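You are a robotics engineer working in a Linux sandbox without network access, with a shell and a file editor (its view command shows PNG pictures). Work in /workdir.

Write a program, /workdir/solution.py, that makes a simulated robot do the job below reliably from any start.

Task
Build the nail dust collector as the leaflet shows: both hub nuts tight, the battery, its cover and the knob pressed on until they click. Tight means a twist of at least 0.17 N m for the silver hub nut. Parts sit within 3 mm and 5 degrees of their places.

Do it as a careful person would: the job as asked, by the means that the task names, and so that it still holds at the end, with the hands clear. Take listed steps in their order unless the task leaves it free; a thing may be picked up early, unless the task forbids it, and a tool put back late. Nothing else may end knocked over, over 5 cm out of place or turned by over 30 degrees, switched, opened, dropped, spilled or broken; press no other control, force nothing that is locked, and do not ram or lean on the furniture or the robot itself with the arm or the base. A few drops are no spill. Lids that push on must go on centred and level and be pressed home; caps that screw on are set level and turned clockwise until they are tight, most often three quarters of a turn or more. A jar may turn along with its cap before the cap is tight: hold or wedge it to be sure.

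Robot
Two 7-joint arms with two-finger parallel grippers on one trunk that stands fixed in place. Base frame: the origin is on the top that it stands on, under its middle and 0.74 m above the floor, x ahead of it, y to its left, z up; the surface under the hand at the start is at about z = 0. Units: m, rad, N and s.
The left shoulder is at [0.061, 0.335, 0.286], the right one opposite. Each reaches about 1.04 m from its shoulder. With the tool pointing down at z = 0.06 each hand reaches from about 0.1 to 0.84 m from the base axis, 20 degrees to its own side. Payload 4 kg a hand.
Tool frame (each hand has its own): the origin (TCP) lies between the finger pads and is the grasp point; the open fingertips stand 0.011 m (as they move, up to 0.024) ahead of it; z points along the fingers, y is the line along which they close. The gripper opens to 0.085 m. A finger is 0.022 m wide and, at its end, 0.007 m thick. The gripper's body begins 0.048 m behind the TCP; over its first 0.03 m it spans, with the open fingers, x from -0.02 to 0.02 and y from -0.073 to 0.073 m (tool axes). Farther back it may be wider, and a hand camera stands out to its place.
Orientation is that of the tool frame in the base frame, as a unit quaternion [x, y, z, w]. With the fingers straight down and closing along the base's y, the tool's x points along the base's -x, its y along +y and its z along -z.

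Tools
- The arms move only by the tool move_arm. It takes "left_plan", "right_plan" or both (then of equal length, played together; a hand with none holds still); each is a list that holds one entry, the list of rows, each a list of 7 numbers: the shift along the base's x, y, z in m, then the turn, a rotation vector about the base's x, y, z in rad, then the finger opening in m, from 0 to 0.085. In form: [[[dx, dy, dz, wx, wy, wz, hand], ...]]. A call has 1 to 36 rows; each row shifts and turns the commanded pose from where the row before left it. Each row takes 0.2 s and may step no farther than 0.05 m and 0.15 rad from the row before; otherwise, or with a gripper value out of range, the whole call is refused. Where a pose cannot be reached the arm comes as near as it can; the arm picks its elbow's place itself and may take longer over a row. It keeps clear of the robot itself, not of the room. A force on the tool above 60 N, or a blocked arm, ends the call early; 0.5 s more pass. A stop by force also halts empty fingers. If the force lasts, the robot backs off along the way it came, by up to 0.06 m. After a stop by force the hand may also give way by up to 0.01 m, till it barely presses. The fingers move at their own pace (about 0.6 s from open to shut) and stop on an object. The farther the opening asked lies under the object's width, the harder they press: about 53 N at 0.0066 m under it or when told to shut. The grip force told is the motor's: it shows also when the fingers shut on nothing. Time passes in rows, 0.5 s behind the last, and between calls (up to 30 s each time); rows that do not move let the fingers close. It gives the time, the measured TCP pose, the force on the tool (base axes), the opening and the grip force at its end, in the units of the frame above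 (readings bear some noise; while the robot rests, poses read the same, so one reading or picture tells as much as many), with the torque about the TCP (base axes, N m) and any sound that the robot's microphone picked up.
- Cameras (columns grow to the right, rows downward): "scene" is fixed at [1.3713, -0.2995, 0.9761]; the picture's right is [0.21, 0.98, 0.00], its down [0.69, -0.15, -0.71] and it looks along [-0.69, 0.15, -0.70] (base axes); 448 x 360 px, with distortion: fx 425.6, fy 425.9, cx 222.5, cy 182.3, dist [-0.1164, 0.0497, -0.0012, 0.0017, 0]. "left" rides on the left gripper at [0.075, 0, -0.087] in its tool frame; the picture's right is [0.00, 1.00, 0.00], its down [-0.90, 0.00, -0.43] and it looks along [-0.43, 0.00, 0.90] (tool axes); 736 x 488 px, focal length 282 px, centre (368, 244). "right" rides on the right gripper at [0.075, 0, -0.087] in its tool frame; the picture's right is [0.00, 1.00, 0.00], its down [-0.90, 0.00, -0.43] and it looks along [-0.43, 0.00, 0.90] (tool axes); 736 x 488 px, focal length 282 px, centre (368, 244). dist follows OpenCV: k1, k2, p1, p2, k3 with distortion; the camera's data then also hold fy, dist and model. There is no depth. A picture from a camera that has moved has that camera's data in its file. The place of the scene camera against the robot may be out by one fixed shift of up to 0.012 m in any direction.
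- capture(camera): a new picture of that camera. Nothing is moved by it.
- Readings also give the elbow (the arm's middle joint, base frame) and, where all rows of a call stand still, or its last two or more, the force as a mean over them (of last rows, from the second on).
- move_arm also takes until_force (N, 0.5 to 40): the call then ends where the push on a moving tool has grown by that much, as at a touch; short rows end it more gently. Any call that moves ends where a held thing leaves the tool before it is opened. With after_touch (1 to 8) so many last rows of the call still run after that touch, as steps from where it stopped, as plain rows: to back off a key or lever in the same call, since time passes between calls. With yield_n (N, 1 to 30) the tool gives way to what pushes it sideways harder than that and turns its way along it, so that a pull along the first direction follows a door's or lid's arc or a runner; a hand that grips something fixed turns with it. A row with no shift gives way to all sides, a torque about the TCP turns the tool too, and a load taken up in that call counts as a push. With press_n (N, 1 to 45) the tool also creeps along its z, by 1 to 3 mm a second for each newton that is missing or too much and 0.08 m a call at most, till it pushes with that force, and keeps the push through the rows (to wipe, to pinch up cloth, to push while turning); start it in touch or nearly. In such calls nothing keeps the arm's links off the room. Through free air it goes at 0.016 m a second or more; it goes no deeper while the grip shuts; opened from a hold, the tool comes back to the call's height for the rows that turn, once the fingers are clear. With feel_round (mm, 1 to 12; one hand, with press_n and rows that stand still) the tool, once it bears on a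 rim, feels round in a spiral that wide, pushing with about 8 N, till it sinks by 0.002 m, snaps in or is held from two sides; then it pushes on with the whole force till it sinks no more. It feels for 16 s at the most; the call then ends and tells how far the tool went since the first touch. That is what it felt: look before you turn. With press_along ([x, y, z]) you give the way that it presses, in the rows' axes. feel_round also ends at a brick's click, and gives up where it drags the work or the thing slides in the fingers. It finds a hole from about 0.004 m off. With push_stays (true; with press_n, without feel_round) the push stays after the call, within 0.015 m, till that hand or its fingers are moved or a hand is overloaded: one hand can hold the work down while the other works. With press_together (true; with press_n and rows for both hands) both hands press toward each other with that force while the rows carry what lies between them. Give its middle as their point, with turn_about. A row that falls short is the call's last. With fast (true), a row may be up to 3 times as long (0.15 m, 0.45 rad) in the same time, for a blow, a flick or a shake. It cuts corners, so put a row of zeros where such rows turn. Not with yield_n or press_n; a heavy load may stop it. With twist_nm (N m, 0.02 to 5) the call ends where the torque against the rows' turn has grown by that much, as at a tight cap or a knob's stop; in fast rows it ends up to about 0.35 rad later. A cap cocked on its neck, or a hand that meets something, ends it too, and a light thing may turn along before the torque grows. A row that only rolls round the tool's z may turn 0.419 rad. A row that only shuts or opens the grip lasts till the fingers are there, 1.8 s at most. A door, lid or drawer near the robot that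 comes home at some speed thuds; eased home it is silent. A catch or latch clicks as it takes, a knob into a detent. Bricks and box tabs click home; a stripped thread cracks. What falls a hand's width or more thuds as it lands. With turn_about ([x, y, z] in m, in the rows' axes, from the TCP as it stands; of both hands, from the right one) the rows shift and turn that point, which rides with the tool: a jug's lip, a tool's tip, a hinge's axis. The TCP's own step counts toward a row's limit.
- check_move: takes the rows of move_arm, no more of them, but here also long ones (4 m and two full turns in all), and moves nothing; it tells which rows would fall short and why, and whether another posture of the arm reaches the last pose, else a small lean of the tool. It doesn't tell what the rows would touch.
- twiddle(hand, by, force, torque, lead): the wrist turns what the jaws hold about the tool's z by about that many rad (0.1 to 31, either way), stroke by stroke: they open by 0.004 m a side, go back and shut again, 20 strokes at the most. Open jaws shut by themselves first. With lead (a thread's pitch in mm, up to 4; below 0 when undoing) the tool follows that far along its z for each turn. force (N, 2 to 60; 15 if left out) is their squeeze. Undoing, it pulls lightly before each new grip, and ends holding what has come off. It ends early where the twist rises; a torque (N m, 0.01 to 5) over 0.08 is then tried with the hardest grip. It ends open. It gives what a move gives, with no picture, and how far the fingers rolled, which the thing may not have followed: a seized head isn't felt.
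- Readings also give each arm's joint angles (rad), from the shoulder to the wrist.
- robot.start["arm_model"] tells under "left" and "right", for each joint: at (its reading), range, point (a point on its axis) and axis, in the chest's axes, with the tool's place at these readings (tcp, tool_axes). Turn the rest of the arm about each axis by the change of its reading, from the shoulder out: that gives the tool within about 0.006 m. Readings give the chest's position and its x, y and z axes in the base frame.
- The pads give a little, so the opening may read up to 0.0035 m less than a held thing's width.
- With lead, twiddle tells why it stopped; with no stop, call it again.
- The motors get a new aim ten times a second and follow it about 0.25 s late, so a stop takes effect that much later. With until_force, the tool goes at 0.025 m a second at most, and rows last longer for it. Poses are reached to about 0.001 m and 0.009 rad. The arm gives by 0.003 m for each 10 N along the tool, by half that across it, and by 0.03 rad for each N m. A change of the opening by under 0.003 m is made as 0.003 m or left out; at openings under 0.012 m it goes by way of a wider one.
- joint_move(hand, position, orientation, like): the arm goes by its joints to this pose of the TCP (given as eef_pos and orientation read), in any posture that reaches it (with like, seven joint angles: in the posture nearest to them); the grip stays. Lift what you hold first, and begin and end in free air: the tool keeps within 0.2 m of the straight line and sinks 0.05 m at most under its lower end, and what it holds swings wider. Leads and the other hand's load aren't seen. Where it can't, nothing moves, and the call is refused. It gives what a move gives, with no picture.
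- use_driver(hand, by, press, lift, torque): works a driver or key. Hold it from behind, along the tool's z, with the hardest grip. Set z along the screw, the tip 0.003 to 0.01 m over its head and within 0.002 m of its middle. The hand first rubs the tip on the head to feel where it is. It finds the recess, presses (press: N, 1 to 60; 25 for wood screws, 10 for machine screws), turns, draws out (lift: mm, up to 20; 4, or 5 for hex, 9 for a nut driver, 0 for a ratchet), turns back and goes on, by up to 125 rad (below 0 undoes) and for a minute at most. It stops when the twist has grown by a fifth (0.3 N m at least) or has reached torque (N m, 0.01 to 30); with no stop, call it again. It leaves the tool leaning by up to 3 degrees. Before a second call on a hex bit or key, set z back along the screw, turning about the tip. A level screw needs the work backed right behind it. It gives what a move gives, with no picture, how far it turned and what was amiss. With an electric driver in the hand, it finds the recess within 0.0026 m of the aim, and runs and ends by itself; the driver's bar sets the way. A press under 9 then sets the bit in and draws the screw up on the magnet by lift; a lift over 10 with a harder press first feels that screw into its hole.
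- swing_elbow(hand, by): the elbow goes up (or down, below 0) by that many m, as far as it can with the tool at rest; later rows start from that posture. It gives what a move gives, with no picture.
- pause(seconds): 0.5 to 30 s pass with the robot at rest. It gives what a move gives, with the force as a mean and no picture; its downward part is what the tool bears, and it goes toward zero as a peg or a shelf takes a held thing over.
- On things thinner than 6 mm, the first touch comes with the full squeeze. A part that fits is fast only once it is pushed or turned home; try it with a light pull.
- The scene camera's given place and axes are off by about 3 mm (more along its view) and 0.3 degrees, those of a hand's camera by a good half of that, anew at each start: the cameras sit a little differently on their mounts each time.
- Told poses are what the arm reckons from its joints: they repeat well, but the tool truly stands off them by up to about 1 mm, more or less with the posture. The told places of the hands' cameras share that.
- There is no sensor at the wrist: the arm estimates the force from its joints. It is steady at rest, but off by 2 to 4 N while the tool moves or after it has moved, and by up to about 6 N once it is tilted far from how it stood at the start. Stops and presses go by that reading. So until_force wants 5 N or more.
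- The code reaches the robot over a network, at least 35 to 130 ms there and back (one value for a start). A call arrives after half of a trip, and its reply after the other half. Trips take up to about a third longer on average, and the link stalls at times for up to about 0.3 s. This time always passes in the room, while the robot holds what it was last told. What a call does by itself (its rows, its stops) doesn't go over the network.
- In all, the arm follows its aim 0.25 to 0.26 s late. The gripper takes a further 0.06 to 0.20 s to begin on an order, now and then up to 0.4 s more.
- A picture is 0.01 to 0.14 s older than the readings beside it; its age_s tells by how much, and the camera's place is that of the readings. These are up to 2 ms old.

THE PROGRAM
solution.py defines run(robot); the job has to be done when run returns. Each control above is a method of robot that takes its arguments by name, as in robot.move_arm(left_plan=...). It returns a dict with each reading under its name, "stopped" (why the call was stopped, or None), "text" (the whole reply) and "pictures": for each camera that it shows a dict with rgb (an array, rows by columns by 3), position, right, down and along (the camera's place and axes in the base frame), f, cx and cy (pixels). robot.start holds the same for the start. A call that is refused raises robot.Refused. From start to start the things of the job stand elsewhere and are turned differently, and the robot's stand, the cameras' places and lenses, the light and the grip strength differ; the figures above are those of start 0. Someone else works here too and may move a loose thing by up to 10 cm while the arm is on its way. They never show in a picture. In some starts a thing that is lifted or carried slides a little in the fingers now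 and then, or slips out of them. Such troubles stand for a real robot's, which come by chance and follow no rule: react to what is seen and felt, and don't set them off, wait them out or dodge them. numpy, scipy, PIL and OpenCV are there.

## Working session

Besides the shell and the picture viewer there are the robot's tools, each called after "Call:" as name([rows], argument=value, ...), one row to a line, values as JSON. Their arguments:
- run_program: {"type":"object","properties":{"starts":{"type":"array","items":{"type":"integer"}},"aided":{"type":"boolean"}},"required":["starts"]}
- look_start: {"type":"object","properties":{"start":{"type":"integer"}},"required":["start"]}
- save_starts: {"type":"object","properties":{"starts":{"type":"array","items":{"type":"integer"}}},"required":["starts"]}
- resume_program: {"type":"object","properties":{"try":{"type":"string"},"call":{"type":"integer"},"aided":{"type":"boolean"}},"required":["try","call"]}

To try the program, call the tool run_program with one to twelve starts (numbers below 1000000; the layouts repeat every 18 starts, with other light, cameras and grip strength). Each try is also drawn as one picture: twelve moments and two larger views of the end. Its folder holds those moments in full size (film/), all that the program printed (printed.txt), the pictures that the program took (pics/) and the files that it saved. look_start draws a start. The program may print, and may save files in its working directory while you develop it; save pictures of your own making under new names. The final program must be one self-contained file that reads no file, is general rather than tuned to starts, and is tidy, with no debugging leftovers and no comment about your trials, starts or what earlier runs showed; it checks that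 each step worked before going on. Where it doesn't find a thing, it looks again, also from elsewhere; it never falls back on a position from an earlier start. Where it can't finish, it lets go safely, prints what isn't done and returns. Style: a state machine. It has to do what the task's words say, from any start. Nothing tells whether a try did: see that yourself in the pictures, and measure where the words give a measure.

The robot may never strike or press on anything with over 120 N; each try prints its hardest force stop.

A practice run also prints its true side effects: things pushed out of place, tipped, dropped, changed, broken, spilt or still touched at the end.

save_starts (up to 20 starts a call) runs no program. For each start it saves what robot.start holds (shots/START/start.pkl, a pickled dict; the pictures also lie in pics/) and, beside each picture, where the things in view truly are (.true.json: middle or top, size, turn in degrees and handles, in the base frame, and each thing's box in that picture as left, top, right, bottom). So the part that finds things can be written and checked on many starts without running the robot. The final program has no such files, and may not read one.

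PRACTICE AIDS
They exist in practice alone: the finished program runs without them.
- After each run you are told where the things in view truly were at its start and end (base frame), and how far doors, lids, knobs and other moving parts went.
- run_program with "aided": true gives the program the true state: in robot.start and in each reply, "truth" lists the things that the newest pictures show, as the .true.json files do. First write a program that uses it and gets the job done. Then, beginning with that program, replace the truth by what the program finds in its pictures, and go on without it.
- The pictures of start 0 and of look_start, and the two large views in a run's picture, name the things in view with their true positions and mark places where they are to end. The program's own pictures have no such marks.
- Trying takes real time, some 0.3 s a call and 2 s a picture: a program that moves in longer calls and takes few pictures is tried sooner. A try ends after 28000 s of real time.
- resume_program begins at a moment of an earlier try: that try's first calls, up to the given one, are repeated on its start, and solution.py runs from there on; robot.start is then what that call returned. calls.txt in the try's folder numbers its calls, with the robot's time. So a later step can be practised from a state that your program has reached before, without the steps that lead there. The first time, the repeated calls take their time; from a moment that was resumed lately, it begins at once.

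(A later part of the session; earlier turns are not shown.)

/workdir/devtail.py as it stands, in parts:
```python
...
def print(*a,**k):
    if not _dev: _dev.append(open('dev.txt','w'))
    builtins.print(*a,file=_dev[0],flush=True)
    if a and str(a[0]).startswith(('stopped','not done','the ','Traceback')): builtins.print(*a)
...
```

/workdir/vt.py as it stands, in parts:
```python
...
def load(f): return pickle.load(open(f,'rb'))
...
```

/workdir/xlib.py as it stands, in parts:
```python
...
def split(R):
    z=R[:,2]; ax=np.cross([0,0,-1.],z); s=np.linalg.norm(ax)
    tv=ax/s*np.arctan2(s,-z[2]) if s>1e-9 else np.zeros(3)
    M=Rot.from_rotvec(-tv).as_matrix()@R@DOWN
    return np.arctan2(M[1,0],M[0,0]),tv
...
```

Call:
run_program(starts=[88,89,90,91,92,93,94,95,96,97,98,99])

```text
start 88: the program ran to its end; ended at 1131 s after 490 calls; force stops 0; side effects: none; picture: runs/046_start88/film.png
truly, at the start (base frame, m): dust collector base middle [0.497, -0.115, 0.029], turned 136.0 degrees; fan motor middle [0.485, 0.141, 0.037], turned 142.0 degrees; fan impeller middle [0.427, 0.058, 0.018], turned 136.0 degrees; pleated dust filter middle [0.344, -0.029, 0.021], turned 136.0 degrees; fan motor middle [0.427, 0.196, 0.037], turned 127.0 degrees; fan impeller middle [0.33, 0.171, 0.018], turned -52.0 degrees; pleated dust filter middle [0.266, 0.045, 0.021], turned 136.0 degrees; fan shroud middle [0.625, -0.306, 0.046], turned 136.0 degrees; steel grille middle [0.772, -0.148, 0.018], turned 136.0 degrees; wrist rest middle [0.7, -0.224, 0.048], turned 136.0 degrees; silver hub nut middle [0.642, -0.064, 0.014], turned 136.0 degrees; silver hub nut middle [0.598, -0.023, 0.014], turned 136.0 degrees; orange battery pack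 middle [0.669, -0.014, 0.02], turned 136.0 degrees; battery cover middle [0.586, 0.065, 0.015], turned 136.0 degrees; speed knob middle [0.517, 0.05, 0.016], turned 65.0 degrees; dust collector leaflet middle [0.34, -0.328, 0.133], turned 136.0 degrees
truly, at the end (base frame, m): dust collector base middle [0.497, -0.115, 0.029], turned 136.0 degrees; fan motor middle [0.526, -0.149, 0.049], turned 138.0 degrees; fan impeller middle [0.526, -0.149, 0.056], turned 136.0 degrees; pleated dust filter middle [0.527, -0.149, 0.095], turned 136.0 degrees; fan motor middle [0.461, -0.088, 0.049], turned 138.0 degrees; fan impeller middle [0.462, -0.088, 0.056], turned -52.0 degrees; pleated dust filter middle [0.463, -0.088, 0.095], turned 136.0 degrees; fan shroud middle [0.494, -0.119, 0.072], turned 136.0 degrees; steel grille middle [0.494, -0.119, 0.113], turned 136.0 degrees; wrist rest middle [0.445, -0.17, 0.074], turned 136.0 degrees; silver hub nut middle [0.461, -0.088, 0.072], turned 122.0 degrees; silver hub nut middle [0.526, -0.149, 0.072], turned 122.0 degrees; orange battery pack middle [0.576, -0.09, 0.032], turned 136.0 degrees; battery cover middle [0.576, -0.09, 0.041], turned 136.0 degrees; speed knob middle [0.503, -0.021, 0.042], turned 64.0 degrees; dust collector leaflet middle [0.34, -0.328, 0.133], turned 136.0 degrees
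step 1: motor fitted
step 2: motor fitted
step 3: impeller fitted
step 4: impeller fitted
step 5: hub nut fitted
step 6: hub nut fitted
step 7: battery fitted
step 8: knob fitted
step 9: battery cover fitted
step 10: shroud fitted
step 11: filter fitted
step 12: filter fitted
step 13: grille fitted
step 14: wrist rest fitted
the dust collector is built

start 89: the program ran to its end; ended at 1266 s after 591 calls; force stops 0; side effects: none; picture: runs/046_start89/film.png
truly, at the start (base frame, m): dust collector base middle [0.57, 0.118, 0.029], turned 180.0 degrees; fan motor middle [0.385, 0.295, 0.037], turned -174.0 degrees; fan impeller middle [0.4, 0.195, 0.018], turned 180.0 degrees; pleated dust filter middle [0.4, 0.075, 0.021], turned 180.0 degrees; fan motor middle [0.305, 0.295, 0.037], turned 171.0 degrees; fan impeller middle [0.242, 0.176, 0.018], turned -84.0 degrees; pleated dust filter middle [0.292, 0.075, 0.021], turned 180.0 degrees; fan shroud middle [0.794, 0.068, 0.046], turned 180.0 degrees; steel grille middle [0.792, 0.284, 0.018], turned 180.0 degrees; wrist rest middle [0.792, 0.179, 0.048], turned 180.0 degrees; silver hub nut middle [0.64, 0.255, 0.014], turned 180.0 degrees; silver hub nut middle [0.58, 0.255, 0.014], turned 180.0 degrees; orange battery pack middle [0.625, 0.31, 0.02], turned 180.0 degrees; battery cover middle [0.51, 0.31, 0.015], turned 180.0 degrees; speed knob middle [0.505, 0.253, 0.016], turned 180.0 degrees; dust collector leaflet middle [0.525, -0.155, 0.133], turned 171.0 degrees
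truly, at the end (base frame, m): dust collector base middle [0.57, 0.118, 0.029], turned 180.0 degrees; pleated dust filter middle [0.615, 0.112, 0.095], turned 180.0 degrees; pleated dust filter middle [0.526, 0.113, 0.095], turned 180.0 degrees; fan shroud middle [0.57, 0.113, 0.072], turned 180.0 degrees; steel grille middle [0.57, 0.113, 0.113], turned 180.0 degrees; wrist rest middle [0.57, 0.042, 0.074], turned 180.0 degrees; battery cover middle [0.61, 0.19, 0.041], turned -180.0 degrees; speed knob middle [0.51, 0.19, 0.042], turned -180.0 degrees; dust collector leaflet middle [0.525, -0.155, 0.133], turned 171.0 degrees; dust collector board middle [0.57, 0.18, 0.004], turned 180.0 degrees
step 1: motor fitted
step 2: motor fitted
step 3: impeller fitted
step 4: impeller fitted
step 5: hub nut fitted
step 6: hub nut fitted
step 7: battery fitted
step 8: knob fitted
step 9: battery cover fitted
step 10: shroud fitted
step 11: filter fitted
step 12: filter fitted
the grille slipped out
step 13: grille fitted
step 14: wrist rest fitted
the dust collector is built

start 90: the program ran to its end; ended at 1189 s after 548 calls; force stops 0; side effects: none; picture: runs/046_start90/film.png
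truly, at the start (base frame, m): dust collector base middle [0.495, -0.11, 0.029], turned 137.0 degrees; fan motor middle [0.483, 0.145, 0.037], turned 143.0 degrees; fan impeller middle [0.425, 0.062, 0.018], turned 137.0 degrees; pleated dust filter middle [0.342, -0.025, 0.021], turned 137.0 degrees; fan motor middle [0.424, 0.2, 0.037], turned 128.0 degrees; fan impeller middle [0.348, 0.134, 0.018], turned 157.0 degrees; pleated dust filter middle [0.264, 0.049, 0.021], turned 137.0 degrees; fan shroud middle [0.624, -0.301, 0.046], turned 137.0 degrees; steel grille middle [0.771, -0.142, 0.018], turned 137.0 degrees; wrist rest middle [0.699, -0.218, 0.048], turned 137.0 degrees; silver hub nut middle [0.64, -0.059, 0.014], turned 137.0 degrees; silver hub nut middle [0.57, -0.002, 0.014], turned 119.0 degrees; orange battery pack middle [0.667, -0.009, 0.02], turned 137.0 degrees; battery cover middle [0.584, 0.07, 0.015], turned 137.0 degrees; speed knob middle [0.52, 0.06, 0.016], turned -57.0 degrees; dust collector board middle [0.538, -0.065, 0.004], turned 137.0 degrees
truly, at the end (base frame, m): dust collector base middle [0.496, -0.11, 0.029], turned 137.0 degrees; fan motor middle [0.525, -0.144, 0.049], turned 138.0 degrees; fan impeller middle [0.524, -0.145, 0.056], turned 137.0 degrees; pleated dust filter middle [0.525, -0.144, 0.095], turned 137.0 degrees; fan motor middle [0.46, -0.083, 0.049], turned 138.0 degrees; fan impeller middle [0.46, -0.084, 0.056], turned 156.0 degrees; pleated dust filter middle [0.46, -0.083, 0.095], turned 137.0 degrees; fan shroud middle [0.492, -0.114, 0.072], turned 137.0 degrees; steel grille middle [0.492, -0.114, 0.113], turned 137.0 degrees; wrist rest middle [0.443, -0.166, 0.074], turned 137.0 degrees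; silver hub nut middle [0.525, -0.144, 0.072], turned 106.0 degrees; orange battery pack middle [0.574, -0.085, 0.032], turned 137.0 degrees; battery cover middle [0.574, -0.085, 0.041], turned 137.0 degrees; speed knob middle [0.502, -0.017, 0.042], turned -58.0 degrees; dust collector leaflet middle [0.226, -0.218, 0.133], turned 132.0 degrees; dust collector board middle [0.538, -0.065, 0.004], turned 137.0 degrees
step 1: motor fitted
step 2: motor fitted
step 3: impeller fitted
step 4: impeller fitted
step 5: hub nut fitted
step 6: hub nut fitted
step 7: battery fitted
step 8: knob fitted
step 9: battery cover fitted
step 10: shroud fitted
step 11: filter fitted
step 12: filter fitted
step 13: grille fitted
step 14: wrist rest fitted
the dust collector is built

start 91: the program ran to its end; ended at 1173 s after 529 calls; force stops 0; side effects: none; picture: runs/046_start91/film.png
truly, at the start (base frame, m): dust collector base middle [0.512, -0.12, 0.029], turned 2.0 degrees; fan motor middle [0.703, -0.291, 0.037], turned 8.0 degrees; fan impeller middle [0.684, -0.192, 0.018], turned 2.0 degrees; pleated dust filter middle [0.68, -0.072, 0.021], turned 2.0 degrees; fan motor middle [0.82, -0.272, 0.037], turned 62.0 degrees; fan impeller middle [0.808, -0.191, 0.018], turned 152.0 degrees; pleated dust filter middle [0.788, -0.068, 0.021], turned 2.0 degrees; fan shroud middle [0.286, -0.078, 0.046], turned 2.0 degrees; steel grille middle [0.295, -0.293, 0.018], turned 2.0 degrees; wrist rest middle [0.292, -0.188, 0.048], turned 2.0 degrees; silver hub nut middle [0.446, -0.259, 0.014], turned 2.0 degrees; silver hub nut middle [0.506, -0.258, 0.014], turned 2.0 degrees; orange battery pack middle [0.463, -0.314, 0.02], turned 2.0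 degrees; battery cover middle [0.578, -0.31, 0.015], turned 2.0 degrees; speed knob middle [0.581, -0.253, 0.016], turned 2.0 degrees; dust collector leaflet middle [0.552, 0.155, 0.133], turned 2.0 degrees
truly, at the end (base frame, m): dust collector base middle [0.512, -0.12, 0.029], turned 2.0 degrees; fan motor middle [0.468, -0.116, 0.049], turned 2.0 degrees; pleated dust filter middle [0.468, -0.116, 0.095], turned 2.0 degrees; fan impeller middle [0.556, -0.114, 0.056], turned 153.0 degrees; pleated dust filter middle [0.557, -0.113, 0.095], turned 2.0 degrees; fan shroud middle [0.512, -0.115, 0.072], turned 2.0 degrees; steel grille middle [0.513, -0.115, 0.113], turned 2.0 degrees; wrist rest middle [0.51, -0.044, 0.074], turned 2.0 degrees; silver hub nut middle [0.557, -0.114, 0.072], turned -17.0 degrees; silver hub nut middle [0.468, -0.116, 0.072], turned -16.0 degrees; orange battery pack middle [0.475, -0.193, 0.032], turned 2.0 degrees; battery cover middle [0.475, -0.193, 0.041], turned 2.0 degrees; speed knob middle [0.575, -0.19, 0.042], turned 2.0 degrees; dust collector leaflet middle [0.552, 0.155, 0.133], turned 2.0 degrees; dust collector board middle [0.514, -0.182, 0.004], turned 2.0 degrees
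step 1: motor fitted
step 2: motor fitted
step 3: impeller fitted
step 4: impeller fitted
step 5: hub nut fitted
step 6: hub nut fitted
step 7: battery fitted
step 8: knob fitted
step 9: battery cover fitted
step 10: shroud fitted
step 11: filter fitted
step 12: filter fitted
step 13: grille fitted
step 14: wrist rest fitted
the dust collector is built

start 92: the program ran to its end; ended at 1163 s after 510 calls; force stops 0; side effects: none; picture: runs/046_start92/film.png
truly, at the start (base frame, m): dust collector base middle [0.57, 0.118, 0.029], turned 180.0 degrees; fan motor middle [0.385, 0.295, 0.037], turned -174.0 degrees; fan impeller middle [0.4, 0.195, 0.018], turned 180.0 degrees; pleated dust filter middle [0.4, 0.075, 0.021], turned 180.0 degrees; fan motor middle [0.323, 0.29, 0.037], turned -134.0 degrees; fan impeller middle [0.295, 0.195, 0.018], turned -160.0 degrees; pleated dust filter middle [0.292, 0.075, 0.021], turned 180.0 degrees; fan shroud middle [0.794, 0.068, 0.046], turned 180.0 degrees; steel grille middle [0.792, 0.284, 0.018], turned 180.0 degrees; wrist rest middle [0.792, 0.179, 0.048], turned 180.0 degrees; silver hub nut middle [0.656, 0.244, 0.014], turned 161.0 degrees; silver hub nut middle [0.58, 0.255, 0.014], turned 180.0 degrees; orange battery pack middle [0.625, 0.31, 0.02], turned 180.0 degrees; battery cover middle [0.51, 0.31, 0.015], turned 180.0 degrees; speed knob middle [0.505, 0.253, 0.016], turned 180.0 degrees; dust collector leaflet middle [0.603, -0.165, 0.133], turned 177.0 degrees
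truly, at the end (base frame, m): dust collector base middle [0.57, 0.118, 0.029], turned 180.0 degrees; pleated dust filter middle [0.615, 0.113, 0.095], turned -180.0 degrees; pleated dust filter middle [0.526, 0.113, 0.095], turned -180.0 degrees; fan shroud middle [0.57, 0.113, 0.072], turned -180.0 degrees; steel grille middle [0.57, 0.113, 0.113], turned -180.0 degrees; wrist rest middle [0.57, 0.042, 0.074], turned -180.0 degrees; battery cover middle [0.61, 0.19, 0.041], turned -180.0 degrees; speed knob middle [0.51, 0.19, 0.042], turned -180.0 degrees; dust collector leaflet middle [0.603, -0.165, 0.133], turned 177.0 degrees; dust collector board middle [0.57, 0.18, 0.004], turned 180.0 degrees
step 1: motor fitted
step 2: motor fitted
step 3: impeller fitted
step 4: impeller fitted
step 5: hub nut fitted
step 6: hub nut fitted
step 7: battery fitted
step 8: knob fitted
step 9: battery cover fitted
step 10: shroud fitted
step 11: filter fitted
step 12: filter fitted
step 13: grille fitted
step 14: wrist rest fitted
the dust collector is built

start 93: the program ran to its end; ended at 1101 s after 482 calls; force stops 0; side effects: none; picture: runs/046_start93/film.png
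truly, at the start (base frame, m): dust collector base middle [0.57, 0.118, 0.029], turned 180.0 degrees; fan motor middle [0.385, 0.295, 0.037], turned -174.0 degrees; fan impeller middle [0.4, 0.195, 0.018], turned 180.0 degrees; pleated dust filter middle [0.4, 0.075, 0.021], turned 180.0 degrees; fan motor middle [0.319, 0.28, 0.037], turned 154.0 degrees; fan impeller middle [0.295, 0.195, 0.018], turned -160.0 degrees; pleated dust filter middle [0.292, 0.075, 0.021], turned 180.0 degrees; fan shroud middle [0.794, 0.068, 0.046], turned 180.0 degrees; steel grille middle [0.792, 0.284, 0.018], turned 180.0 degrees; wrist rest middle [0.792, 0.179, 0.048], turned 180.0 degrees; silver hub nut middle [0.669, 0.251, 0.014], turned 75.0 degrees; silver hub nut middle [0.58, 0.255, 0.014], turned 180.0 degrees; orange battery pack middle [0.625, 0.31, 0.02], turned 180.0 degrees; battery cover middle [0.51, 0.31, 0.015], turned 180.0 degrees; speed knob middle [0.472, 0.257, 0.016], turned -174.0 degrees; dust collector leaflet middle [0.501, -0.146, 0.133], turned -175.0 degrees
truly, at the end (base frame, m): dust collector base middle [0.57, 0.118, 0.029], turned 180.0 degrees; pleated dust filter middle [0.616, 0.112, 0.095], turned 180.0 degrees; pleated dust filter middle [0.526, 0.112, 0.095], turned 180.0 degrees; fan shroud middle [0.571, 0.113, 0.072], turned 180.0 degrees; steel grille middle [0.571, 0.113, 0.113], turned 180.0 degrees; wrist rest middle [0.57, 0.042, 0.074], turned 180.0 degrees; battery cover middle [0.61, 0.19, 0.041], turned -180.0 degrees; speed knob middle [0.51, 0.19, 0.042], turned -173.0 degrees; dust collector leaflet middle [0.501, -0.146, 0.133], turned -175.0 degrees; dust collector board middle [0.57, 0.18, 0.004], turned 180.0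 degrees
step 1: motor fitted
step 2: motor fitted
step 3: impeller fitted
step 4: impeller fitted
step 5: hub nut fitted
step 6: hub nut fitted
step 7: battery fitted
step 8: knob fitted
step 9: battery cover fitted
step 10: shroud fitted
step 11: filter fitted
step 12: filter fitted
step 13: grille fitted
step 14: wrist rest fitted
the dust collector is built

start 94: the program ran to its end; ended at 1144 s after 512 calls; force stops 0; side effects: none; picture: runs/046_start94/film.png
truly, at the start (base frame, m): dust collector base middle [0.487, -0.107, 0.029], turned 135.0 degrees; fan motor middle [0.481, 0.149, 0.037], turned 141.0 degrees; fan impeller middle [0.421, 0.067, 0.018], turned 135.0 degrees; pleated dust filter middle [0.336, -0.018, 0.021], turned 135.0 degrees; fan motor middle [0.389, 0.245, 0.037], turned 163.0 degrees; fan impeller middle [0.33, 0.176, 0.018], turned 130.0 degrees; pleated dust filter middle [0.259, 0.059, 0.021], turned 135.0 degrees; fan shroud middle [0.61, -0.301, 0.046], turned 135.0 degrees; steel grille middle [0.761, -0.147, 0.018], turned 135.0 degrees; wrist rest middle [0.687, -0.221, 0.048], turned 135.0 degrees; silver hub nut middle [0.633, -0.06, 0.014], turned 135.0 degrees; silver hub nut middle [0.59, -0.018, 0.014], turned 135.0 degrees; orange battery pack middle [0.661, -0.01, 0.02], turned 135.0 degrees; battery cover middle [0.58, 0.071, 0.015], turned 135.0 degrees; speed knob middle [0.536, 0.034, 0.016], turned 135.0 degrees; dust collector board middle [0.53, -0.064, 0.004], turned 135.0 degrees
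truly, at the end (base frame, m): dust collector base middle [0.487, -0.107, 0.029], turned 135.0 degrees; fan motor middle [0.515, -0.142, 0.049], turned 136.0 degrees; fan impeller middle [0.515, -0.142, 0.056], turned 138.0 degrees; pleated dust filter middle [0.515, -0.143, 0.095], turned 135.0 degrees; fan motor middle [0.452, -0.079, 0.049], turned 137.0 degrees; fan impeller middle [0.452, -0.079, 0.056], turned 130.0 degrees; pleated dust filter middle [0.452, -0.079, 0.095], turned 135.0 degrees; fan shroud middle [0.483, -0.111, 0.072], turned 135.0 degrees; steel grille middle [0.484, -0.111, 0.113], turned 135.0 degrees; wrist rest middle [0.433, -0.161, 0.074], turned 135.0 degrees; silver hub nut middle [0.452, -0.079, 0.072], turned 121.0 degrees; silver hub nut middle [0.515, -0.142, 0.072], turned 121.0 degrees; orange battery pack middle [0.566, -0.084, 0.032], turned 135.0 degrees; battery cover middle [0.566, -0.084, 0.041], turned 135.0 degrees; speed knob middle [0.495, -0.014, 0.042], turned 135.0 degrees; dust collector leaflet middle [0.282, -0.253, 0.133], turned 128.0 degrees
step 1: motor fitted
step 2: motor fitted
step 3: impeller fitted
step 4: impeller fitted
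step 5: hub nut fitted
step 6: hub nut fitted
step 7: battery fitted
step 8: knob fitted
step 9: battery cover fitted
step 10: shroud fitted
step 11: filter fitted
step 12: filter fitted
step 13: grille fitted
step 14: wrist rest fitted
the dust collector is built

start 95: the program ran to its end; ended at 1171 s after 523 calls; force stops 0; side effects: none; picture: runs/046_start95/film.png
truly, at the start (base frame, m): dust collector base middle [0.487, -0.116, 0.029], turned 134.0 degrees; fan motor middle [0.486, 0.14, 0.037], turned 140.0 degrees; fan impeller middle [0.424, 0.06, 0.018], turned 134.0 degrees; pleated dust filter middle [0.338, -0.024, 0.021], turned 134.0 degrees; fan motor middle [0.43, 0.197, 0.037], turned 125.0 degrees; fan impeller middle [0.323, 0.16, 0.018], turned 36.0 degrees; pleated dust filter middle [0.263, 0.054, 0.021], turned 134.0 degrees; fan shroud middle [0.607, -0.312, 0.046], turned 134.0 degrees; steel grille middle [0.761, -0.16, 0.018], turned 134.0 degrees; wrist rest middle [0.686, -0.233, 0.048], turned 134.0 degrees; silver hub nut middle [0.635, -0.071, 0.014], turned 134.0 degrees; silver hub nut middle [0.593, -0.028, 0.014], turned 134.0 degrees; orange battery pack middle [0.664, -0.022, 0.02], turned 134.0 degrees; battery cover middle [0.584, 0.061, 0.015], turned 134.0 degrees; speed knob middle [0.539, 0.025, 0.016], turned 134.0 degrees; dust collector leaflet middle [0.373, -0.345, 0.133], turned 138.0 degrees
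truly, at the end (base frame, m): dust collector base middle [0.488, -0.116, 0.029], turned 134.0 degrees; fan motor middle [0.515, -0.151, 0.049], turned 136.0 degrees; fan impeller middle [0.515, -0.151, 0.056], turned 134.0 degrees; pleated dust filter middle [0.515, -0.151, 0.095], turned 134.0 degrees; fan motor middle [0.453, -0.087, 0.049], turned 135.0 degrees; pleated dust filter middle [0.454, -0.087, 0.095], turned 134.0 degrees; fan shroud middle [0.484, -0.119, 0.072], turned 134.0 degrees; steel grille middle [0.484, -0.119, 0.113], turned 134.0 degrees; wrist rest middle [0.433, -0.169, 0.074], turned 134.0 degrees; silver hub nut middle [0.453, -0.087, 0.072], turned 120.0 degrees; silver hub nut middle [0.515, -0.151, 0.072], turned 119.0 degrees; orange battery pack middle [0.567, -0.095, 0.032], turned 134.0 degrees; battery cover middle [0.567, -0.095, 0.041], turned 134.0 degrees; speed knob middle [0.498, -0.023, 0.042], turned 135.0 degrees; dust collector leaflet middle [0.373, -0.345, 0.133], turned 138.0 degrees; dust collector board middle [0.532, -0.073, 0.004], turned 134.0 degrees
the motor slipped out
step 1: motor fitted
step 2: motor fitted
step 3: impeller fitted
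step 4: impeller fitted
step 5: hub nut fitted
step 6: hub nut fitted
step 7: battery fitted
step 8: knob fitted
step 9: battery cover fitted
step 10: shroud fitted
step 11: filter fitted
step 12: filter fitted
step 13: grille fitted
step 14: wrist rest fitted
the dust collector is built

start 96: the program ran to its end; ended at 1368 s after 649 calls; force stops 0; side effects: none; picture: runs/046_start96/film.png
truly, at the start (base frame, m): dust collector base middle [0.567, 0.112, 0.029], turned -180.0 degrees; fan motor middle [0.381, 0.289, 0.037], turned -174.0 degrees; fan impeller middle [0.397, 0.189, 0.018], turned -180.0 degrees; pleated dust filter middle [0.397, 0.069, 0.021], turned -180.0 degrees; fan motor middle [0.228, 0.291, 0.033], turned -63.0 degrees; fan impeller middle [0.263, 0.171, 0.018], turned 106.0 degrees; pleated dust filter middle [0.289, 0.069, 0.021], turned -180.0 degrees; fan shroud middle [0.791, 0.063, 0.046], turned -180.0 degrees; steel grille middle [0.788, 0.279, 0.018], turned -180.0 degrees; wrist rest middle [0.789, 0.174, 0.048], turned -180.0 degrees; silver hub nut middle [0.637, 0.25, 0.014], turned -180.0 degrees; silver hub nut middle [0.593, 0.255, 0.014], turned -15.0 degrees; orange battery pack middle [0.621, 0.305, 0.02], turned -180.0 degrees; battery cover middle [0.506, 0.304, 0.015], turned -180.0 degrees; speed knob middle [0.483, 0.241, 0.016], turned 134.0 degrees; dust collector leaflet middle [0.629, -0.156, 0.133], turned -169.0 degrees
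truly, at the end (base frame, m): dust collector base middle [0.567, 0.112, 0.029], turned -180.0 degrees; pleated dust filter middle [0.611, 0.107, 0.095], turned -180.0 degrees; pleated dust filter middle [0.523, 0.107, 0.095], turned -180.0 degrees; fan shroud middle [0.567, 0.107, 0.072], turned -180.0 degrees; steel grille middle [0.567, 0.107, 0.113], turned -180.0 degrees; wrist rest middle [0.567, 0.037, 0.074], turned 180.0 degrees; battery cover middle [0.607, 0.184, 0.041], turned -180.0 degrees; speed knob middle [0.507, 0.184, 0.042], turned 134.0 degrees; dust collector leaflet middle [0.629, -0.156, 0.133], turned -169.0 degrees; dust collector board middle [0.567, 0.174, 0.004], turned -180.0 degrees
step 1: motor fitted
step 2: motor fitted
step 3: impeller fitted
step 4: impeller fitted
step 5: hub nut fitted
step 6: hub nut fitted
step 7: battery fitted
step 8: knob fitted
step 9: battery cover fitted
step 10: shroud fitted
step 11: filter fitted
step 12: filter fitted
the grille slipped out
step 13: grille fitted
step 14: wrist rest fitted
the dust collector is built

start 97: the program ran to its end; ended at 1185 s after 547 calls; force stops 0; side effects: none; picture: runs/046_start97/film.png
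truly, at the start (base frame, m): dust collector base middle [0.487, -0.115, 0.029], turned 136.0 degrees; fan motor middle [0.477, 0.141, 0.037], turned 142.0 degrees; fan impeller middle [0.418, 0.059, 0.018], turned 136.0 degrees; pleated dust filter middle [0.335, -0.028, 0.021], turned 136.0 degrees; fan motor middle [0.421, 0.178, 0.037], turned 39.0 degrees; fan impeller middle [0.288, 0.163, 0.016], turned -42.0 degrees; pleated dust filter middle [0.257, 0.047, 0.021], turned 136.0 degrees; fan shroud middle [0.614, -0.306, 0.046], turned 136.0 degrees; steel grille middle [0.762, -0.149, 0.018], turned 136.0 degrees; wrist rest middle [0.689, -0.225, 0.048], turned 136.0 degrees; silver hub nut middle [0.632, -0.065, 0.014], turned 136.0 degrees; silver hub nut middle [0.589, -0.023, 0.014], turned 136.0 degrees; orange battery pack middle [0.66, -0.015, 0.02], turned 136.0 degrees; battery cover middle [0.577, 0.065, 0.015], turned 136.0 degrees; speed knob middle [0.552, 0.01, 0.016], turned -18.0 degrees; dust collector leaflet middle [0.276, -0.29, 0.133], turned 137.0 degrees
truly, at the end (base frame, m): dust collector base middle [0.487, -0.114, 0.029], turned 136.0 degrees; fan motor middle [0.516, -0.149, 0.049], turned 136.0 degrees; fan impeller middle [0.516, -0.149, 0.056], turned 134.0 degrees; pleated dust filter middle [0.516, -0.148, 0.095], turned 136.0 degrees; fan motor middle [0.452, -0.087, 0.049], turned 48.0 degrees; pleated dust filter middle [0.453, -0.087, 0.095], turned 136.0 degrees; fan shroud middle [0.484, -0.118, 0.072], turned 136.0 degrees; steel grille middle [0.485, -0.118, 0.113], turned 136.0 degrees; wrist rest middle [0.434, -0.169, 0.074], turned 136.0 degrees; silver hub nut middle [0.452, -0.087, 0.072], turned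 122.0 degrees; silver hub nut middle [0.516, -0.149, 0.072], turned 120.0 degrees; orange battery pack middle [0.566, -0.09, 0.032], turned 136.0 degrees; battery cover middle [0.566, -0.09, 0.041], turned 136.0 degrees; speed knob middle [0.494, -0.021, 0.042], turned -18.0 degrees; dust collector leaflet middle [0.276, -0.29, 0.133], turned 137.0 degrees; dust collector board middle [0.53, -0.07, 0.004], turned 136.0 degrees
step 1: motor fitted
step 2: motor fitted
step 3: impeller fitted
step 4: impeller fitted
step 5: hub nut fitted
step 6: hub nut fitted
step 7: battery fitted
step 8: knob fitted
step 9: battery cover fitted
step 10: shroud fitted
step 11: filter fitted
step 12: filter fitted
step 13: grille fitted
step 14: wrist rest fitted
the dust collector is built

start 98: the program ran to its end; ended at 1165 s after 533 calls; force stops 0; side effects: none; picture: runs/046_start98/film.png
truly, at the start (base frame, m): dust collector base middle [0.501, -0.109, 0.029], turned 135.0 degrees; fan motor middle [0.497, 0.147, 0.037], turned 141.0 degrees; fan impeller middle [0.436, 0.066, 0.018], turned 135.0 degrees; pleated dust filter middle [0.351, -0.018, 0.021], turned 135.0 degrees; fan motor middle [0.413, 0.211, 0.037], turned 145.0 degrees; fan impeller middle [0.363, 0.141, 0.018], turned 155.0 degrees; pleated dust filter middle [0.275, 0.059, 0.021], turned 135.0 degrees; fan shroud middle [0.623, -0.303, 0.046], turned 135.0 degrees; steel grille middle [0.775, -0.15, 0.018], turned 135.0 degrees; wrist rest middle [0.7, -0.224, 0.048], turned 135.0 degrees; silver hub nut middle [0.648, -0.062, 0.014], turned 135.0 degrees; silver hub nut middle [0.591, -0.006, 0.014], turned 78.0 degrees; orange battery pack middle [0.676, -0.013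, 0.02], turned 135.0 degrees; battery cover middle [0.596, 0.069, 0.015], turned 135.0 degrees; speed knob middle [0.552, 0.033, 0.016], turned 135.0 degrees; dust collector leaflet middle [0.234, -0.229, 0.133], turned 133.0 degrees
truly, at the end (base frame, m): dust collector base middle [0.501, -0.108, 0.029], turned 135.0 degrees; fan motor middle [0.529, -0.144, 0.049], turned 136.0 degrees; fan impeller middle [0.529, -0.144, 0.056], turned 136.0 degrees; pleated dust filter middle [0.53, -0.143, 0.095], turned 135.0 degrees; fan motor middle [0.467, -0.08, 0.049], turned 136.0 degrees; fan impeller middle [0.467, -0.08, 0.056], turned 155.0 degrees; pleated dust filter middle [0.468, -0.08, 0.095], turned 134.0 degrees; fan shroud middle [0.498, -0.112, 0.072], turned 135.0 degrees; steel grille middle [0.499, -0.112, 0.113], turned 134.0 degrees; wrist rest middle [0.447, -0.162, 0.074], turned 134.0 degrees; silver hub nut middle [0.467, -0.08, 0.072], turned 120.0 degrees; silver hub nut middle [0.529, -0.144, 0.072], turned 62.0 degrees; orange battery pack middle [0.581, -0.086, 0.032], turned 134.0 degrees; battery cover middle [0.581, -0.086, 0.041], turned 134.0 degrees; speed knob middle [0.511, -0.015, 0.042], turned 135.0 degrees; dust collector leaflet middle [0.234, -0.229, 0.133], turned 133.0 degrees
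the motor slipped out
step 1: motor fitted
step 2: motor fitted
step 3: impeller fitted
step 4: impeller fitted
step 5: hub nut fitted
step 6: hub nut fitted
step 7: battery fitted
step 8: knob fitted
step 9: battery cover fitted
step 10: shroud fitted
step 11: filter fitted
step 12: filter fitted
step 13: grille fitted
step 14: wrist rest fitted
the dust collector is built

start 99: the simulator could not run this start; take another
```

```bash
cd /workdir && md5sum solution.py final.py runs/046_start88/solution.py && awk 'length>120' solution.py | wc -l && diff solution_final_035.py solution.py; grep -h -A3 -i "leaflet" shots/*/pics/*.true.json 2>/dev/null | head -0; python - <<'E'
import glob,json,cv2,numpy as np
for d in sorted(glob.glob('shots/*')):
    if int(d.split('/')[1])%18==0:
        for f in glob.glob(d+'/**/*.true.json',recursive=True):
            for t in json.load(open(f))['things']:
                if 'leaflet' in t['name']: print(d,t['centre'],t['yaw'])
ims=[]
for n in range(88,99):
    im=cv2.imread(sorted(glob.glob(f'runs/046_start{n}/film/*.png'))[-1])[20:380,110:530].copy()
    cv2.putText(im,str(n),(4,350),0,0.9,(0,0,255),2); ims.append(im)
ims.append(np.zeros_like(ims[0]))
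cv2.imwrite('v/a.png',np.vstack([np.hstack(ims[i:i+4]) for i in range(0,12,4)]))
E
```

```text
84d38b95d7e3a9b283b9a6103dc60c71  solution.py
84d38b95d7e3a9b283b9a6103dc60c71  final.py
84d38b95d7e3a9b283b9a6103dc60c71  runs/046_start88/solution.py
0
783a784
> REACH = 0.712
803c804,806
<     return [np.r_[b[:3, 3] - a[:3, 3], rotvec_of(b[:3, :3] @ a[:3, :3].T)] for a, b in zip(way, way[1:])]
---
>     legs = [np.r_[b[:3, 3] - a[:3, 3], rotvec_of(b[:3, :3] @ a[:3, :3].T)] for a, b in zip(way, way[1:])]
>     counts = [int(1 + np.linalg.norm(leg[:3]) / 0.045) for leg in legs]
>     return [leg / count for leg, count in zip(legs, counts) for _ in range(count)]
840c843,849
<         return np.linalg.norm(wrist) > 0.26 and np.linalg.norm(wrist + lift * UP) < 0.712 and outward > -0.52
---
>         return np.linalg.norm(wrist) > 0.26 and np.linalg.norm(wrist + lift * UP) < REACH and outward > -0.52
> 
>     def drawn_in(self, tool):
>         """A pose, drawn towards the shoulder where it would stretch the arm straight and let the elbow drop."""
>         wrist = self.wrist(tool)
>         share = np.sqrt(max((REACH + 5 * MM) ** 2 - wrist[2] ** 2, 0)) / np.linalg.norm(wrist[:2])
>         return shifted(tool, min(share - 1, 0) * wrist * (1, 1, 0))
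882,884c891,894
<         return [frame([np.interp(share, marks, values) for values in corners.T],
<                       turn((heading + share * sweep) * UP) @ FLIP @ turn(lean + share * (last_lean - lean)))
<                 for share in np.union1d(np.linspace(0, 1, count + 1), marks)]
---
>         way = [frame([np.interp(share, marks, values) for values in corners.T],
>                      turn((heading + share * sweep) * UP) @ FLIP @ turn(lean + share * (last_lean - lean)))
>                for share in np.union1d(np.linspace(0, 1, count + 1), marks)]
>         return way[:1] + [self.drawn_in(pose) for pose in way[1:]]
889,891c899,900
<     def slide(self, shift, pace=0.02, **options):
<         count = int(1 + np.linalg.norm(shift) / pace)
<         return self.play([np.r_[np.divide(shift, count), 0, 0, 0]] * count, **options)
---
>     def slide(self, shift, pace=0.02):
>         return self.move(shifted(self.tool, shift), pace)
1088c1097
<         return [at_height(pose, height) for pose, height in zip(way, heights)]
---
>         return [self.arm.drawn_in(at_height(pose, height)) for pose, height in zip(way, heights)]
```

View /workdir/v/a.png

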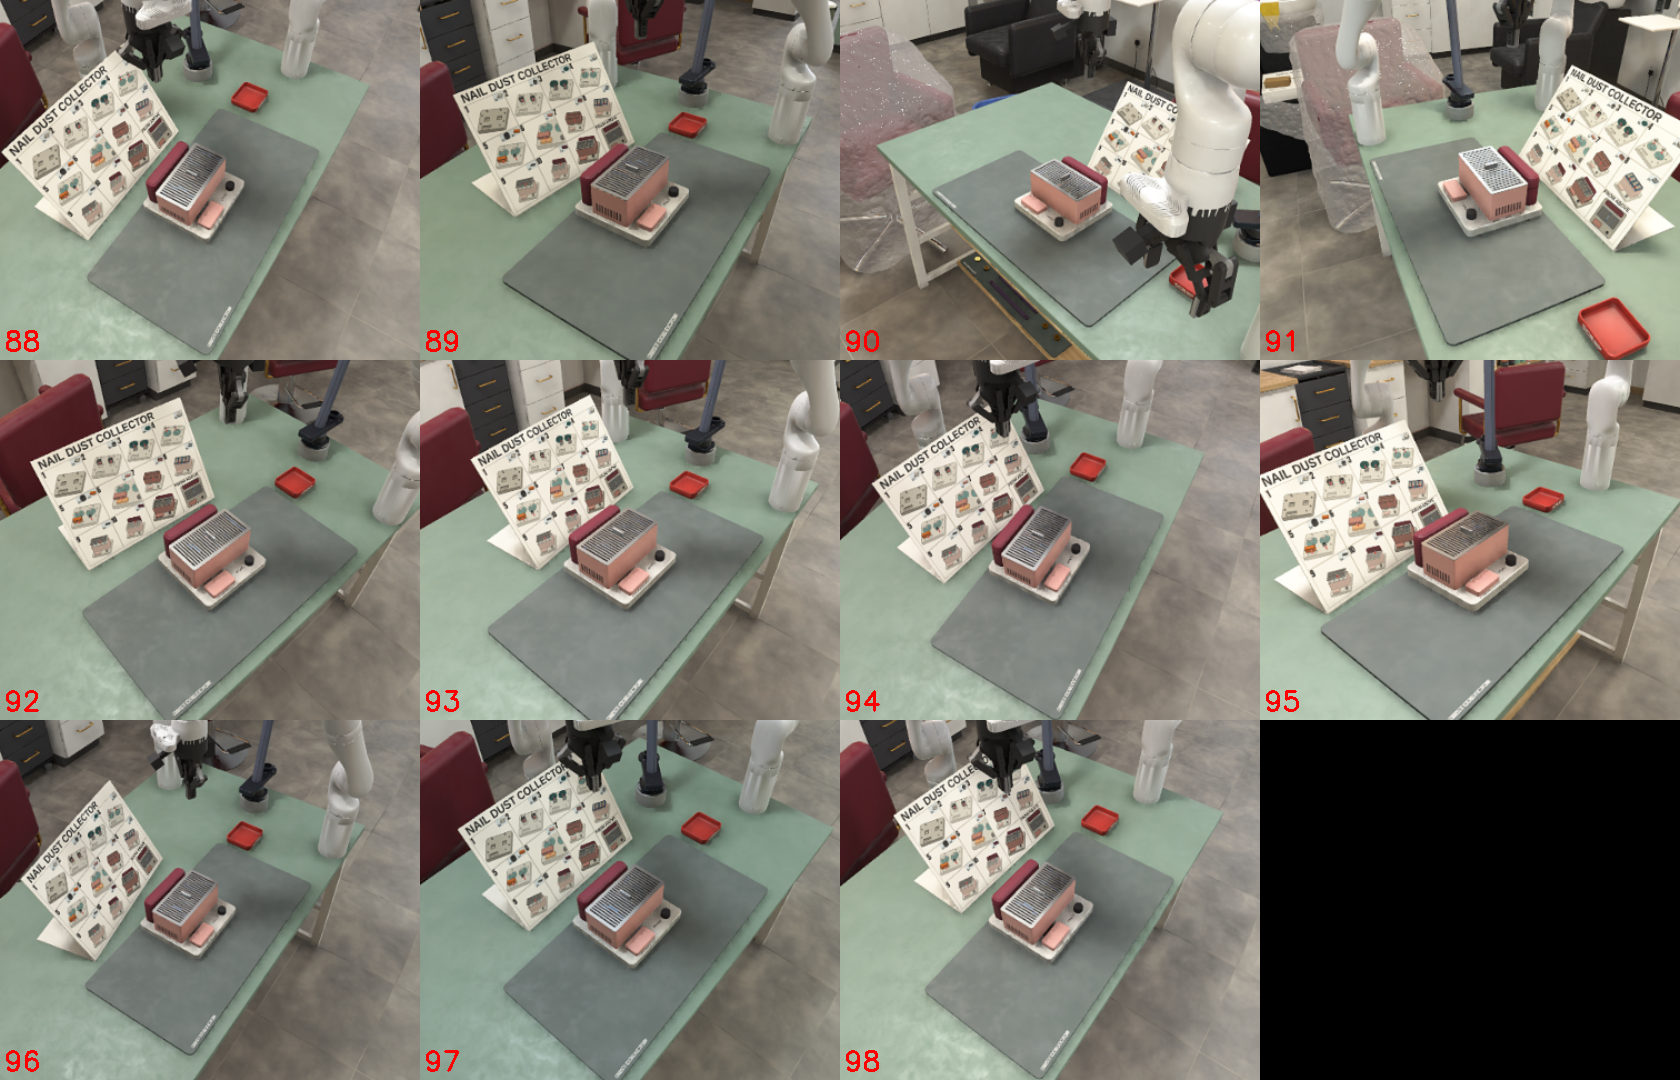

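```bash
cd /workdir && sed -n 205,330p solution.py; python - <<'E'
import glob,json
f=glob.glob('start0/pics/*.true.json') or glob.glob('shots/*/**/*.true.json',recursive=True)
seen=set()
for g in f[:6]:
    for t in json.load(open(g))['things']:
        if t['name'] not in seen and any(k in t['name'] for k in ('motor','knob','nut','impeller')): seen.add(t['name']); print(t)
E
```

```text
def disc(diameter, *rest):
    return (0, 0, diameter, diameter, diameter / 2) + rest


POCKET = np.array([-40, -72, 65, 31, 0]) * MM
ROUND_THE_POCKETS = [(0, 59.7, 200, 76.6), (-80.5, 5, 39, 33), (0, 5, 56, 33), (80.5, 5, 39, 33), (0, -34, 200, 45),
                     (-86.2, -72, 27.6, 31), (46.2, -72, 107.6, 31), (0, -92.7, 200, 10.6)]
BASE = Shape(
    "base", 360,
    [(0, 0, 200, 196, 12, 24.5, 1)]
    + [(x, 5, 35.2, 35.2, 3, 26, 0.7) for x in (-44.5, 44.5)] + [(-40, -72, 67.2, 33.2, 3, 26, 0.7)]
    + [(x, 5, 32.8, 32.8, 2, 24.7, 1) for x in (-44.5, 44.5)] + [(-40, -72, 64.8, 30.8, 2, 24.7, 1)],
    [(0, 0, 200, 196, 12, 0, 12), (60, -72, 6, 6, 3, 26, 37)] + [(*wall, 0, 12, 22) for wall in ROUND_THE_POCKETS]
    + [(x, 76, 9.4, 9.4, 4.7, 26, 42) for x in (-50, 50)]
    + [(x, y, 8, 8, 0, 26, 34) for x in (-82.5, 82.5) for y in (-33, 43)],
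    [(0, 0, 186, 184, 10, 26), (0, 10, 30, 100, 5, 26)], "white",
    bulk=[(*wall, 0, 12, 26) for wall in ROUND_THE_POCKETS])
MOTOR = Shape(
    "motor", 90,
    [(0, 0, 32, 32, 3, 25, 0.8), (0, 0, 30.2, 30.2, 2, 26, 0.4), disc(4, 57, 1.5)]
    + [(0, 0, 32, 32, 3, z, 0.6) for z in (19.4, 6.4, 1)],
    [(0, 0, 32, 32, 3, 1, 25), disc(5, 25, 56)],
    [(0, 0, 24, 24, 3, 26), (0, 0, 16, 16, 3, 26)], "black",
    [(0, 0, 12, 0, 32, 0)], mark=(0, 31, 56), columns=[(5, 2.5, 27, 56), (32, 3, 2, 25)], clarity=0.88, compact=True)
IMPELLER = Shape(
    "impeller", 0,
    [disc(72, 2, 0.5), disc(20, 19.7, 1), disc(6.4, 20, 1)],
    [disc(20, 0, 19.5), disc(72, 0, 2)],
    [disc(14, 20), disc(40, 2), disc(60, 2)], "teal",
    [(0, 0, 10.5, 0, 20, 0)], [disc(72, 0, 9)])
NUT = Shape(
    "hub nut", 0,
    [disc(24.4, 12, 1), disc(6.3, 12, 1.5), disc(24, 0, 0.3), disc(6.3, 0, 1.5)],
    [disc(24, 0, 12)],
    [disc(13, 12), disc(18, 12)], "silver",
    [(0, 0, 1.7, 0, 24, 0), (0, 0, 7.5, 0, 24, 9)], mark=(4.8, 12, 12), columns=[(24.4, 12.2, 1, 12)], compact=True)
BATTERY = Shape(
    "battery", 180,
    [(0, 0, 64, 30, 3, 23, 1), (0, 0, 62.4, 28.3, 2, 24, 0.5), (0, 0, 64, 30, 3, 0.6, 0.8)],
    [(0, 0, 64, 30, 3, 1, 23)],
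    [(0, 0, 56, 23, 2, 24), (0, 0, 40, 2, 0, 24)], "orange",
    [(0, 0, 10, 0, 30, 0), (0, 0, 10, 90, 64, 1)], compact=True)
KNOB = Shape(
    "knob", 0,
    [disc(22, 16, 1), disc(23.7, 0, 1)],
    [disc(22, 0, 16), disc(23.7, 0, 3)],
    [disc(4, 16), disc(10, 16), disc(16, 16)], "black",
    [(0, 0, 4, 0, 24, 0)], columns=[(22.6, 11.3, 4, 16)], compact=True)
COVER = Shape(
    "battery cover", 180,
    [(0, 0, 72, 38, 5, 12.2, 1), (0, 0, 68.5, 34.4, 3.5, 14, 0.5), (0, 0, 72, 38, 5, 0.3, 0.8)],
    [(0, 0, 72, 38, 5, 0, 12.2), (0, 0, 68.5, 34.4, 3.5, 12, 14)],
    [(0, 0, 62, 28, 3, 14), (0, 0, 44, 10, 0, 14)], "pink",
    [(0, 0, 2.5, 0, 38, 0), (0, 0, 2.5, 90, 72, 1)])
SHROUD = Shape(
    "shroud", 180,
    [(0, 0, 182, 93, 5, 75, 1), (0, 0, 174, 85, 1, 74, 0.7), (0, 0, 4, 85, 0, 66.7, 0.5),
     (0, 0, 182, 93, 5, 0, 1)],
    [(0, y, 174, 4, 0, 0, 74) for y in (-44.5, 44.5)] + [(x, 0, 4, 85, 0, 0, 74) for x in (-89, 89)]
    + [(0, 0, 4, 85, 0, 0, 66.7)],
    [(0, 0, 178, 89, 3, 75), (0, 0, 174, 85, 0, 62)], "pink",
    [(0, 0, 48, 90, 4, 0), (89, 0, 55, 90, 4, 2)] + [(x, 44.5, 55, 0, 4, 1) for x in (-20, 20)])
FILTER = Shape(
    "filter", 180,
    [(0, 0, 83, 83, 3, 12, 1)] + [(x, 0, 36, 76, 0, 12, 1) for x in (-20, 20)] + [(0, 0, 83, 83, 3, 0, 0.5)],
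    [(0, 0, 83, 83, 3, 0, 12), (0, 0, 4, 28, 0, 12, 25)],
    [(0, 0, 79.5, 79.5, 1, 12), (0, 0, 0.5, 76, 0, 12)], "blue",
    [(0, 0, 14, 90, 4, 0), (0, 0, 14, 0, 28, 2)])
GRILLE = Shape(
    "grille", 180,
    [(0, 0, 182, 93, 6, 8.3, 1), (0, 0, 165.6, 76.6, 0, 8.3, 0.8)],
    [(0, 0, 182, 93, 6, 6, 8.3), (0, 0, 172, 83, 2, 0, 6), (0, 0, 6, 32, 0, 8, 20)],
    [(0, 0, 174, 85, 3, 8.3)], "steel",
    [(0, 0, 10, 90, 6, 0), (0, 0, 10, 0, 32, 2)])
REST = Shape(
    "wrist rest", 180,
    [(0, 0, 160, 34, 12, 72, 1), (0, 0, 156, 30.4, 11, 76.6, 0.4), (0, 0, 145.8, 20, 9, 80, 1),
     (0, 0, 158, 34, 10, 0, 1)],
    [(0, 0, 160, 34, 12, 20, 72), (0, 0, 158, 34, 10, 0, 20), (0, 0, 145.8, 20, 9, 72, 80)],
    [(0, 0, 150, 25, 10, 78), (0, 0, 130, 8, 3, 80)], "maroon",
    [(0, 0, 68, 0, 34, 0)], clarity=0.8)


class Step:
    """A step of the leaflet. Places and the heights of the part's underside are in mm on the base.

    The part meets its guides at entry, goes down to stop in the fingers and ends at home. Its
    outlines then help to place later parts, by a weight that is low where it sits loosely.
    """

    def __init__(self, shape, x, y, entry, stop, home, finish=None, push=10, weight=0.5):
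        self.shape, self.finish, self.push, self.weight = shape, finish, push, weight
        self.seat = np.array([x, y, home]) * MM
        self.entry, self.stop = entry * MM, stop * MM

    def place(self, base, pose, height):
        """The pose over the seat that a part reaches from its own with the least turn."""
        return self.shape.turned_like(base @ level(*self.seat[:2], height), pose)


FANS = (-44.5, 44.5)
STEPS = (
    [Step(MOTOR, x, 5, 26, 16, 12) for x in FANS]
    + [Step(IMPELLER, x, 5, 69, 38, 38) for x in FANS]
    + [Step(NUT, x, 5, 69, 64, 58, "screw") for x in FANS]
    + [Step(BATTERY, -40, -72, 26, 19, 12, "click", push=22),
       Step(KNOB, 60, -72, 37, 27, 26, "click"),
       Step(COVER, -40, -72, 36, 27, 26, "click"),
       Step(SHROUD, 0, 5, 34, 26, 26, weight=1.0)]
    + [Step(FILTER, x, 5, 101, 74, 74, weight=0.02) for x in FANS]
    + [Step(GRILLE, 0, 5, 101, 95, 95, weight=0.1),
       Step(REST, 0, 76, 42, 37.5, 26, "sink")])


# ---------------------------------------------------------------- pictures

# Lines of sight in the tool's frame: one clear of the fingers, and one between them that shows things aslant.
GAZE, OBLIQUE = turn([(0, -13 * DEG, 0), (0, -27 * DEG, 0)]) @ UP

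# How well a model has to match a picture, from 0 to 1.
LIKELY = 0.45
SURE = 0.58
PLAIN = 0.7

{'name': 'fan motor', 'centre': [0.385, 0.295, 0.037], 'size': [0.032, 0.032, 0.057], 'yaw': -174.0, 'tilt': 0, 'foot_top_z': [0.008, 0.065], 'box': [285, 172, 297, 188]}
{'name': 'fan impeller', 'centre': [0.4, 0.195, 0.018], 'size': [0.072, 0.068, 0.02], 'yaw': 180.0, 'tilt': 0, 'foot_top_z': [0.008, 0.028], 'box': [251, 167, 271, 185]}
{'name': 'silver hub nut', 'centre': [0.669, 0.251, 0.014], 'size': [0.025, 0.024, 0.012], 'yaw': 75.0, 'tilt': 0, 'foot_top_z': [0.008, 0.02], 'box': [236, 242, 245, 252]}
{'name': 'speed knob', 'centre': [0.472, 0.257, 0.016], 'size': [0.024, 0.023, 0.016], 'yaw': -174.0, 'tilt': 0, 'foot_top_z': [0.008, 0.024], 'box': [266, 193, 274, 202]}
```

```bash
cd /workdir && python - <<'E'
import glob,json,cv2,numpy as np
B={89:(.57,.118,180),90:(.495,-.11,137),91:(.512,-.12,2),92:(.57,.118,180),93:(.57,.118,180),95:(.487,-.116,134),96:(.567,.112,180),97:(.487,-.115,136)}
ims=[]
for n,(x,y,a) in B.items():
    a=np.radians(a); R=np.array([[np.cos(a),-np.sin(a)],[np.sin(a),np.cos(a)]])
    seat=np.r_[np.array([x,y])+R@[-.04,-.072],.04]
    best=None
    for f in sorted(glob.glob(f'runs/046_start{n}/pics/*.json'))[3:]:
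        j=json.load(open(f)); p=np.array(j['position']); al=np.array(j['along']); d=seat-p
        if abs(np.linalg.norm(d)-.19)<.035 and d@al/np.linalg.norm(d)>.9:
            im=cv2.imread(f[:-5]+'.png'); hsv=cv2.cvtColor(im,cv2.COLOR_BGR2HSV)
            u=int(368+282*(d@j['right'])/(d@al)); v=int(244+282*(d@j['down'])/(d@al)); h,s,_=np.median(hsv[v-8:v+8,u-8:u+8].reshape(-1,3),0)
            if 8<h<24 and s>120: best=(f,im)
    f,im=best; im=cv2.resize(im[30:420,130:610],(420,341)); cv2.putText(im,f'{n} {f.split("/")[-1][:3]}',(4,24),0,.8,(0,0,255),2); ims.append(im)
cv2.imwrite('v/b.png',np.vstack([np.hstack(ims[:4]),np.hstack(ims[4:])]))
E
```

```text
(no output)
```

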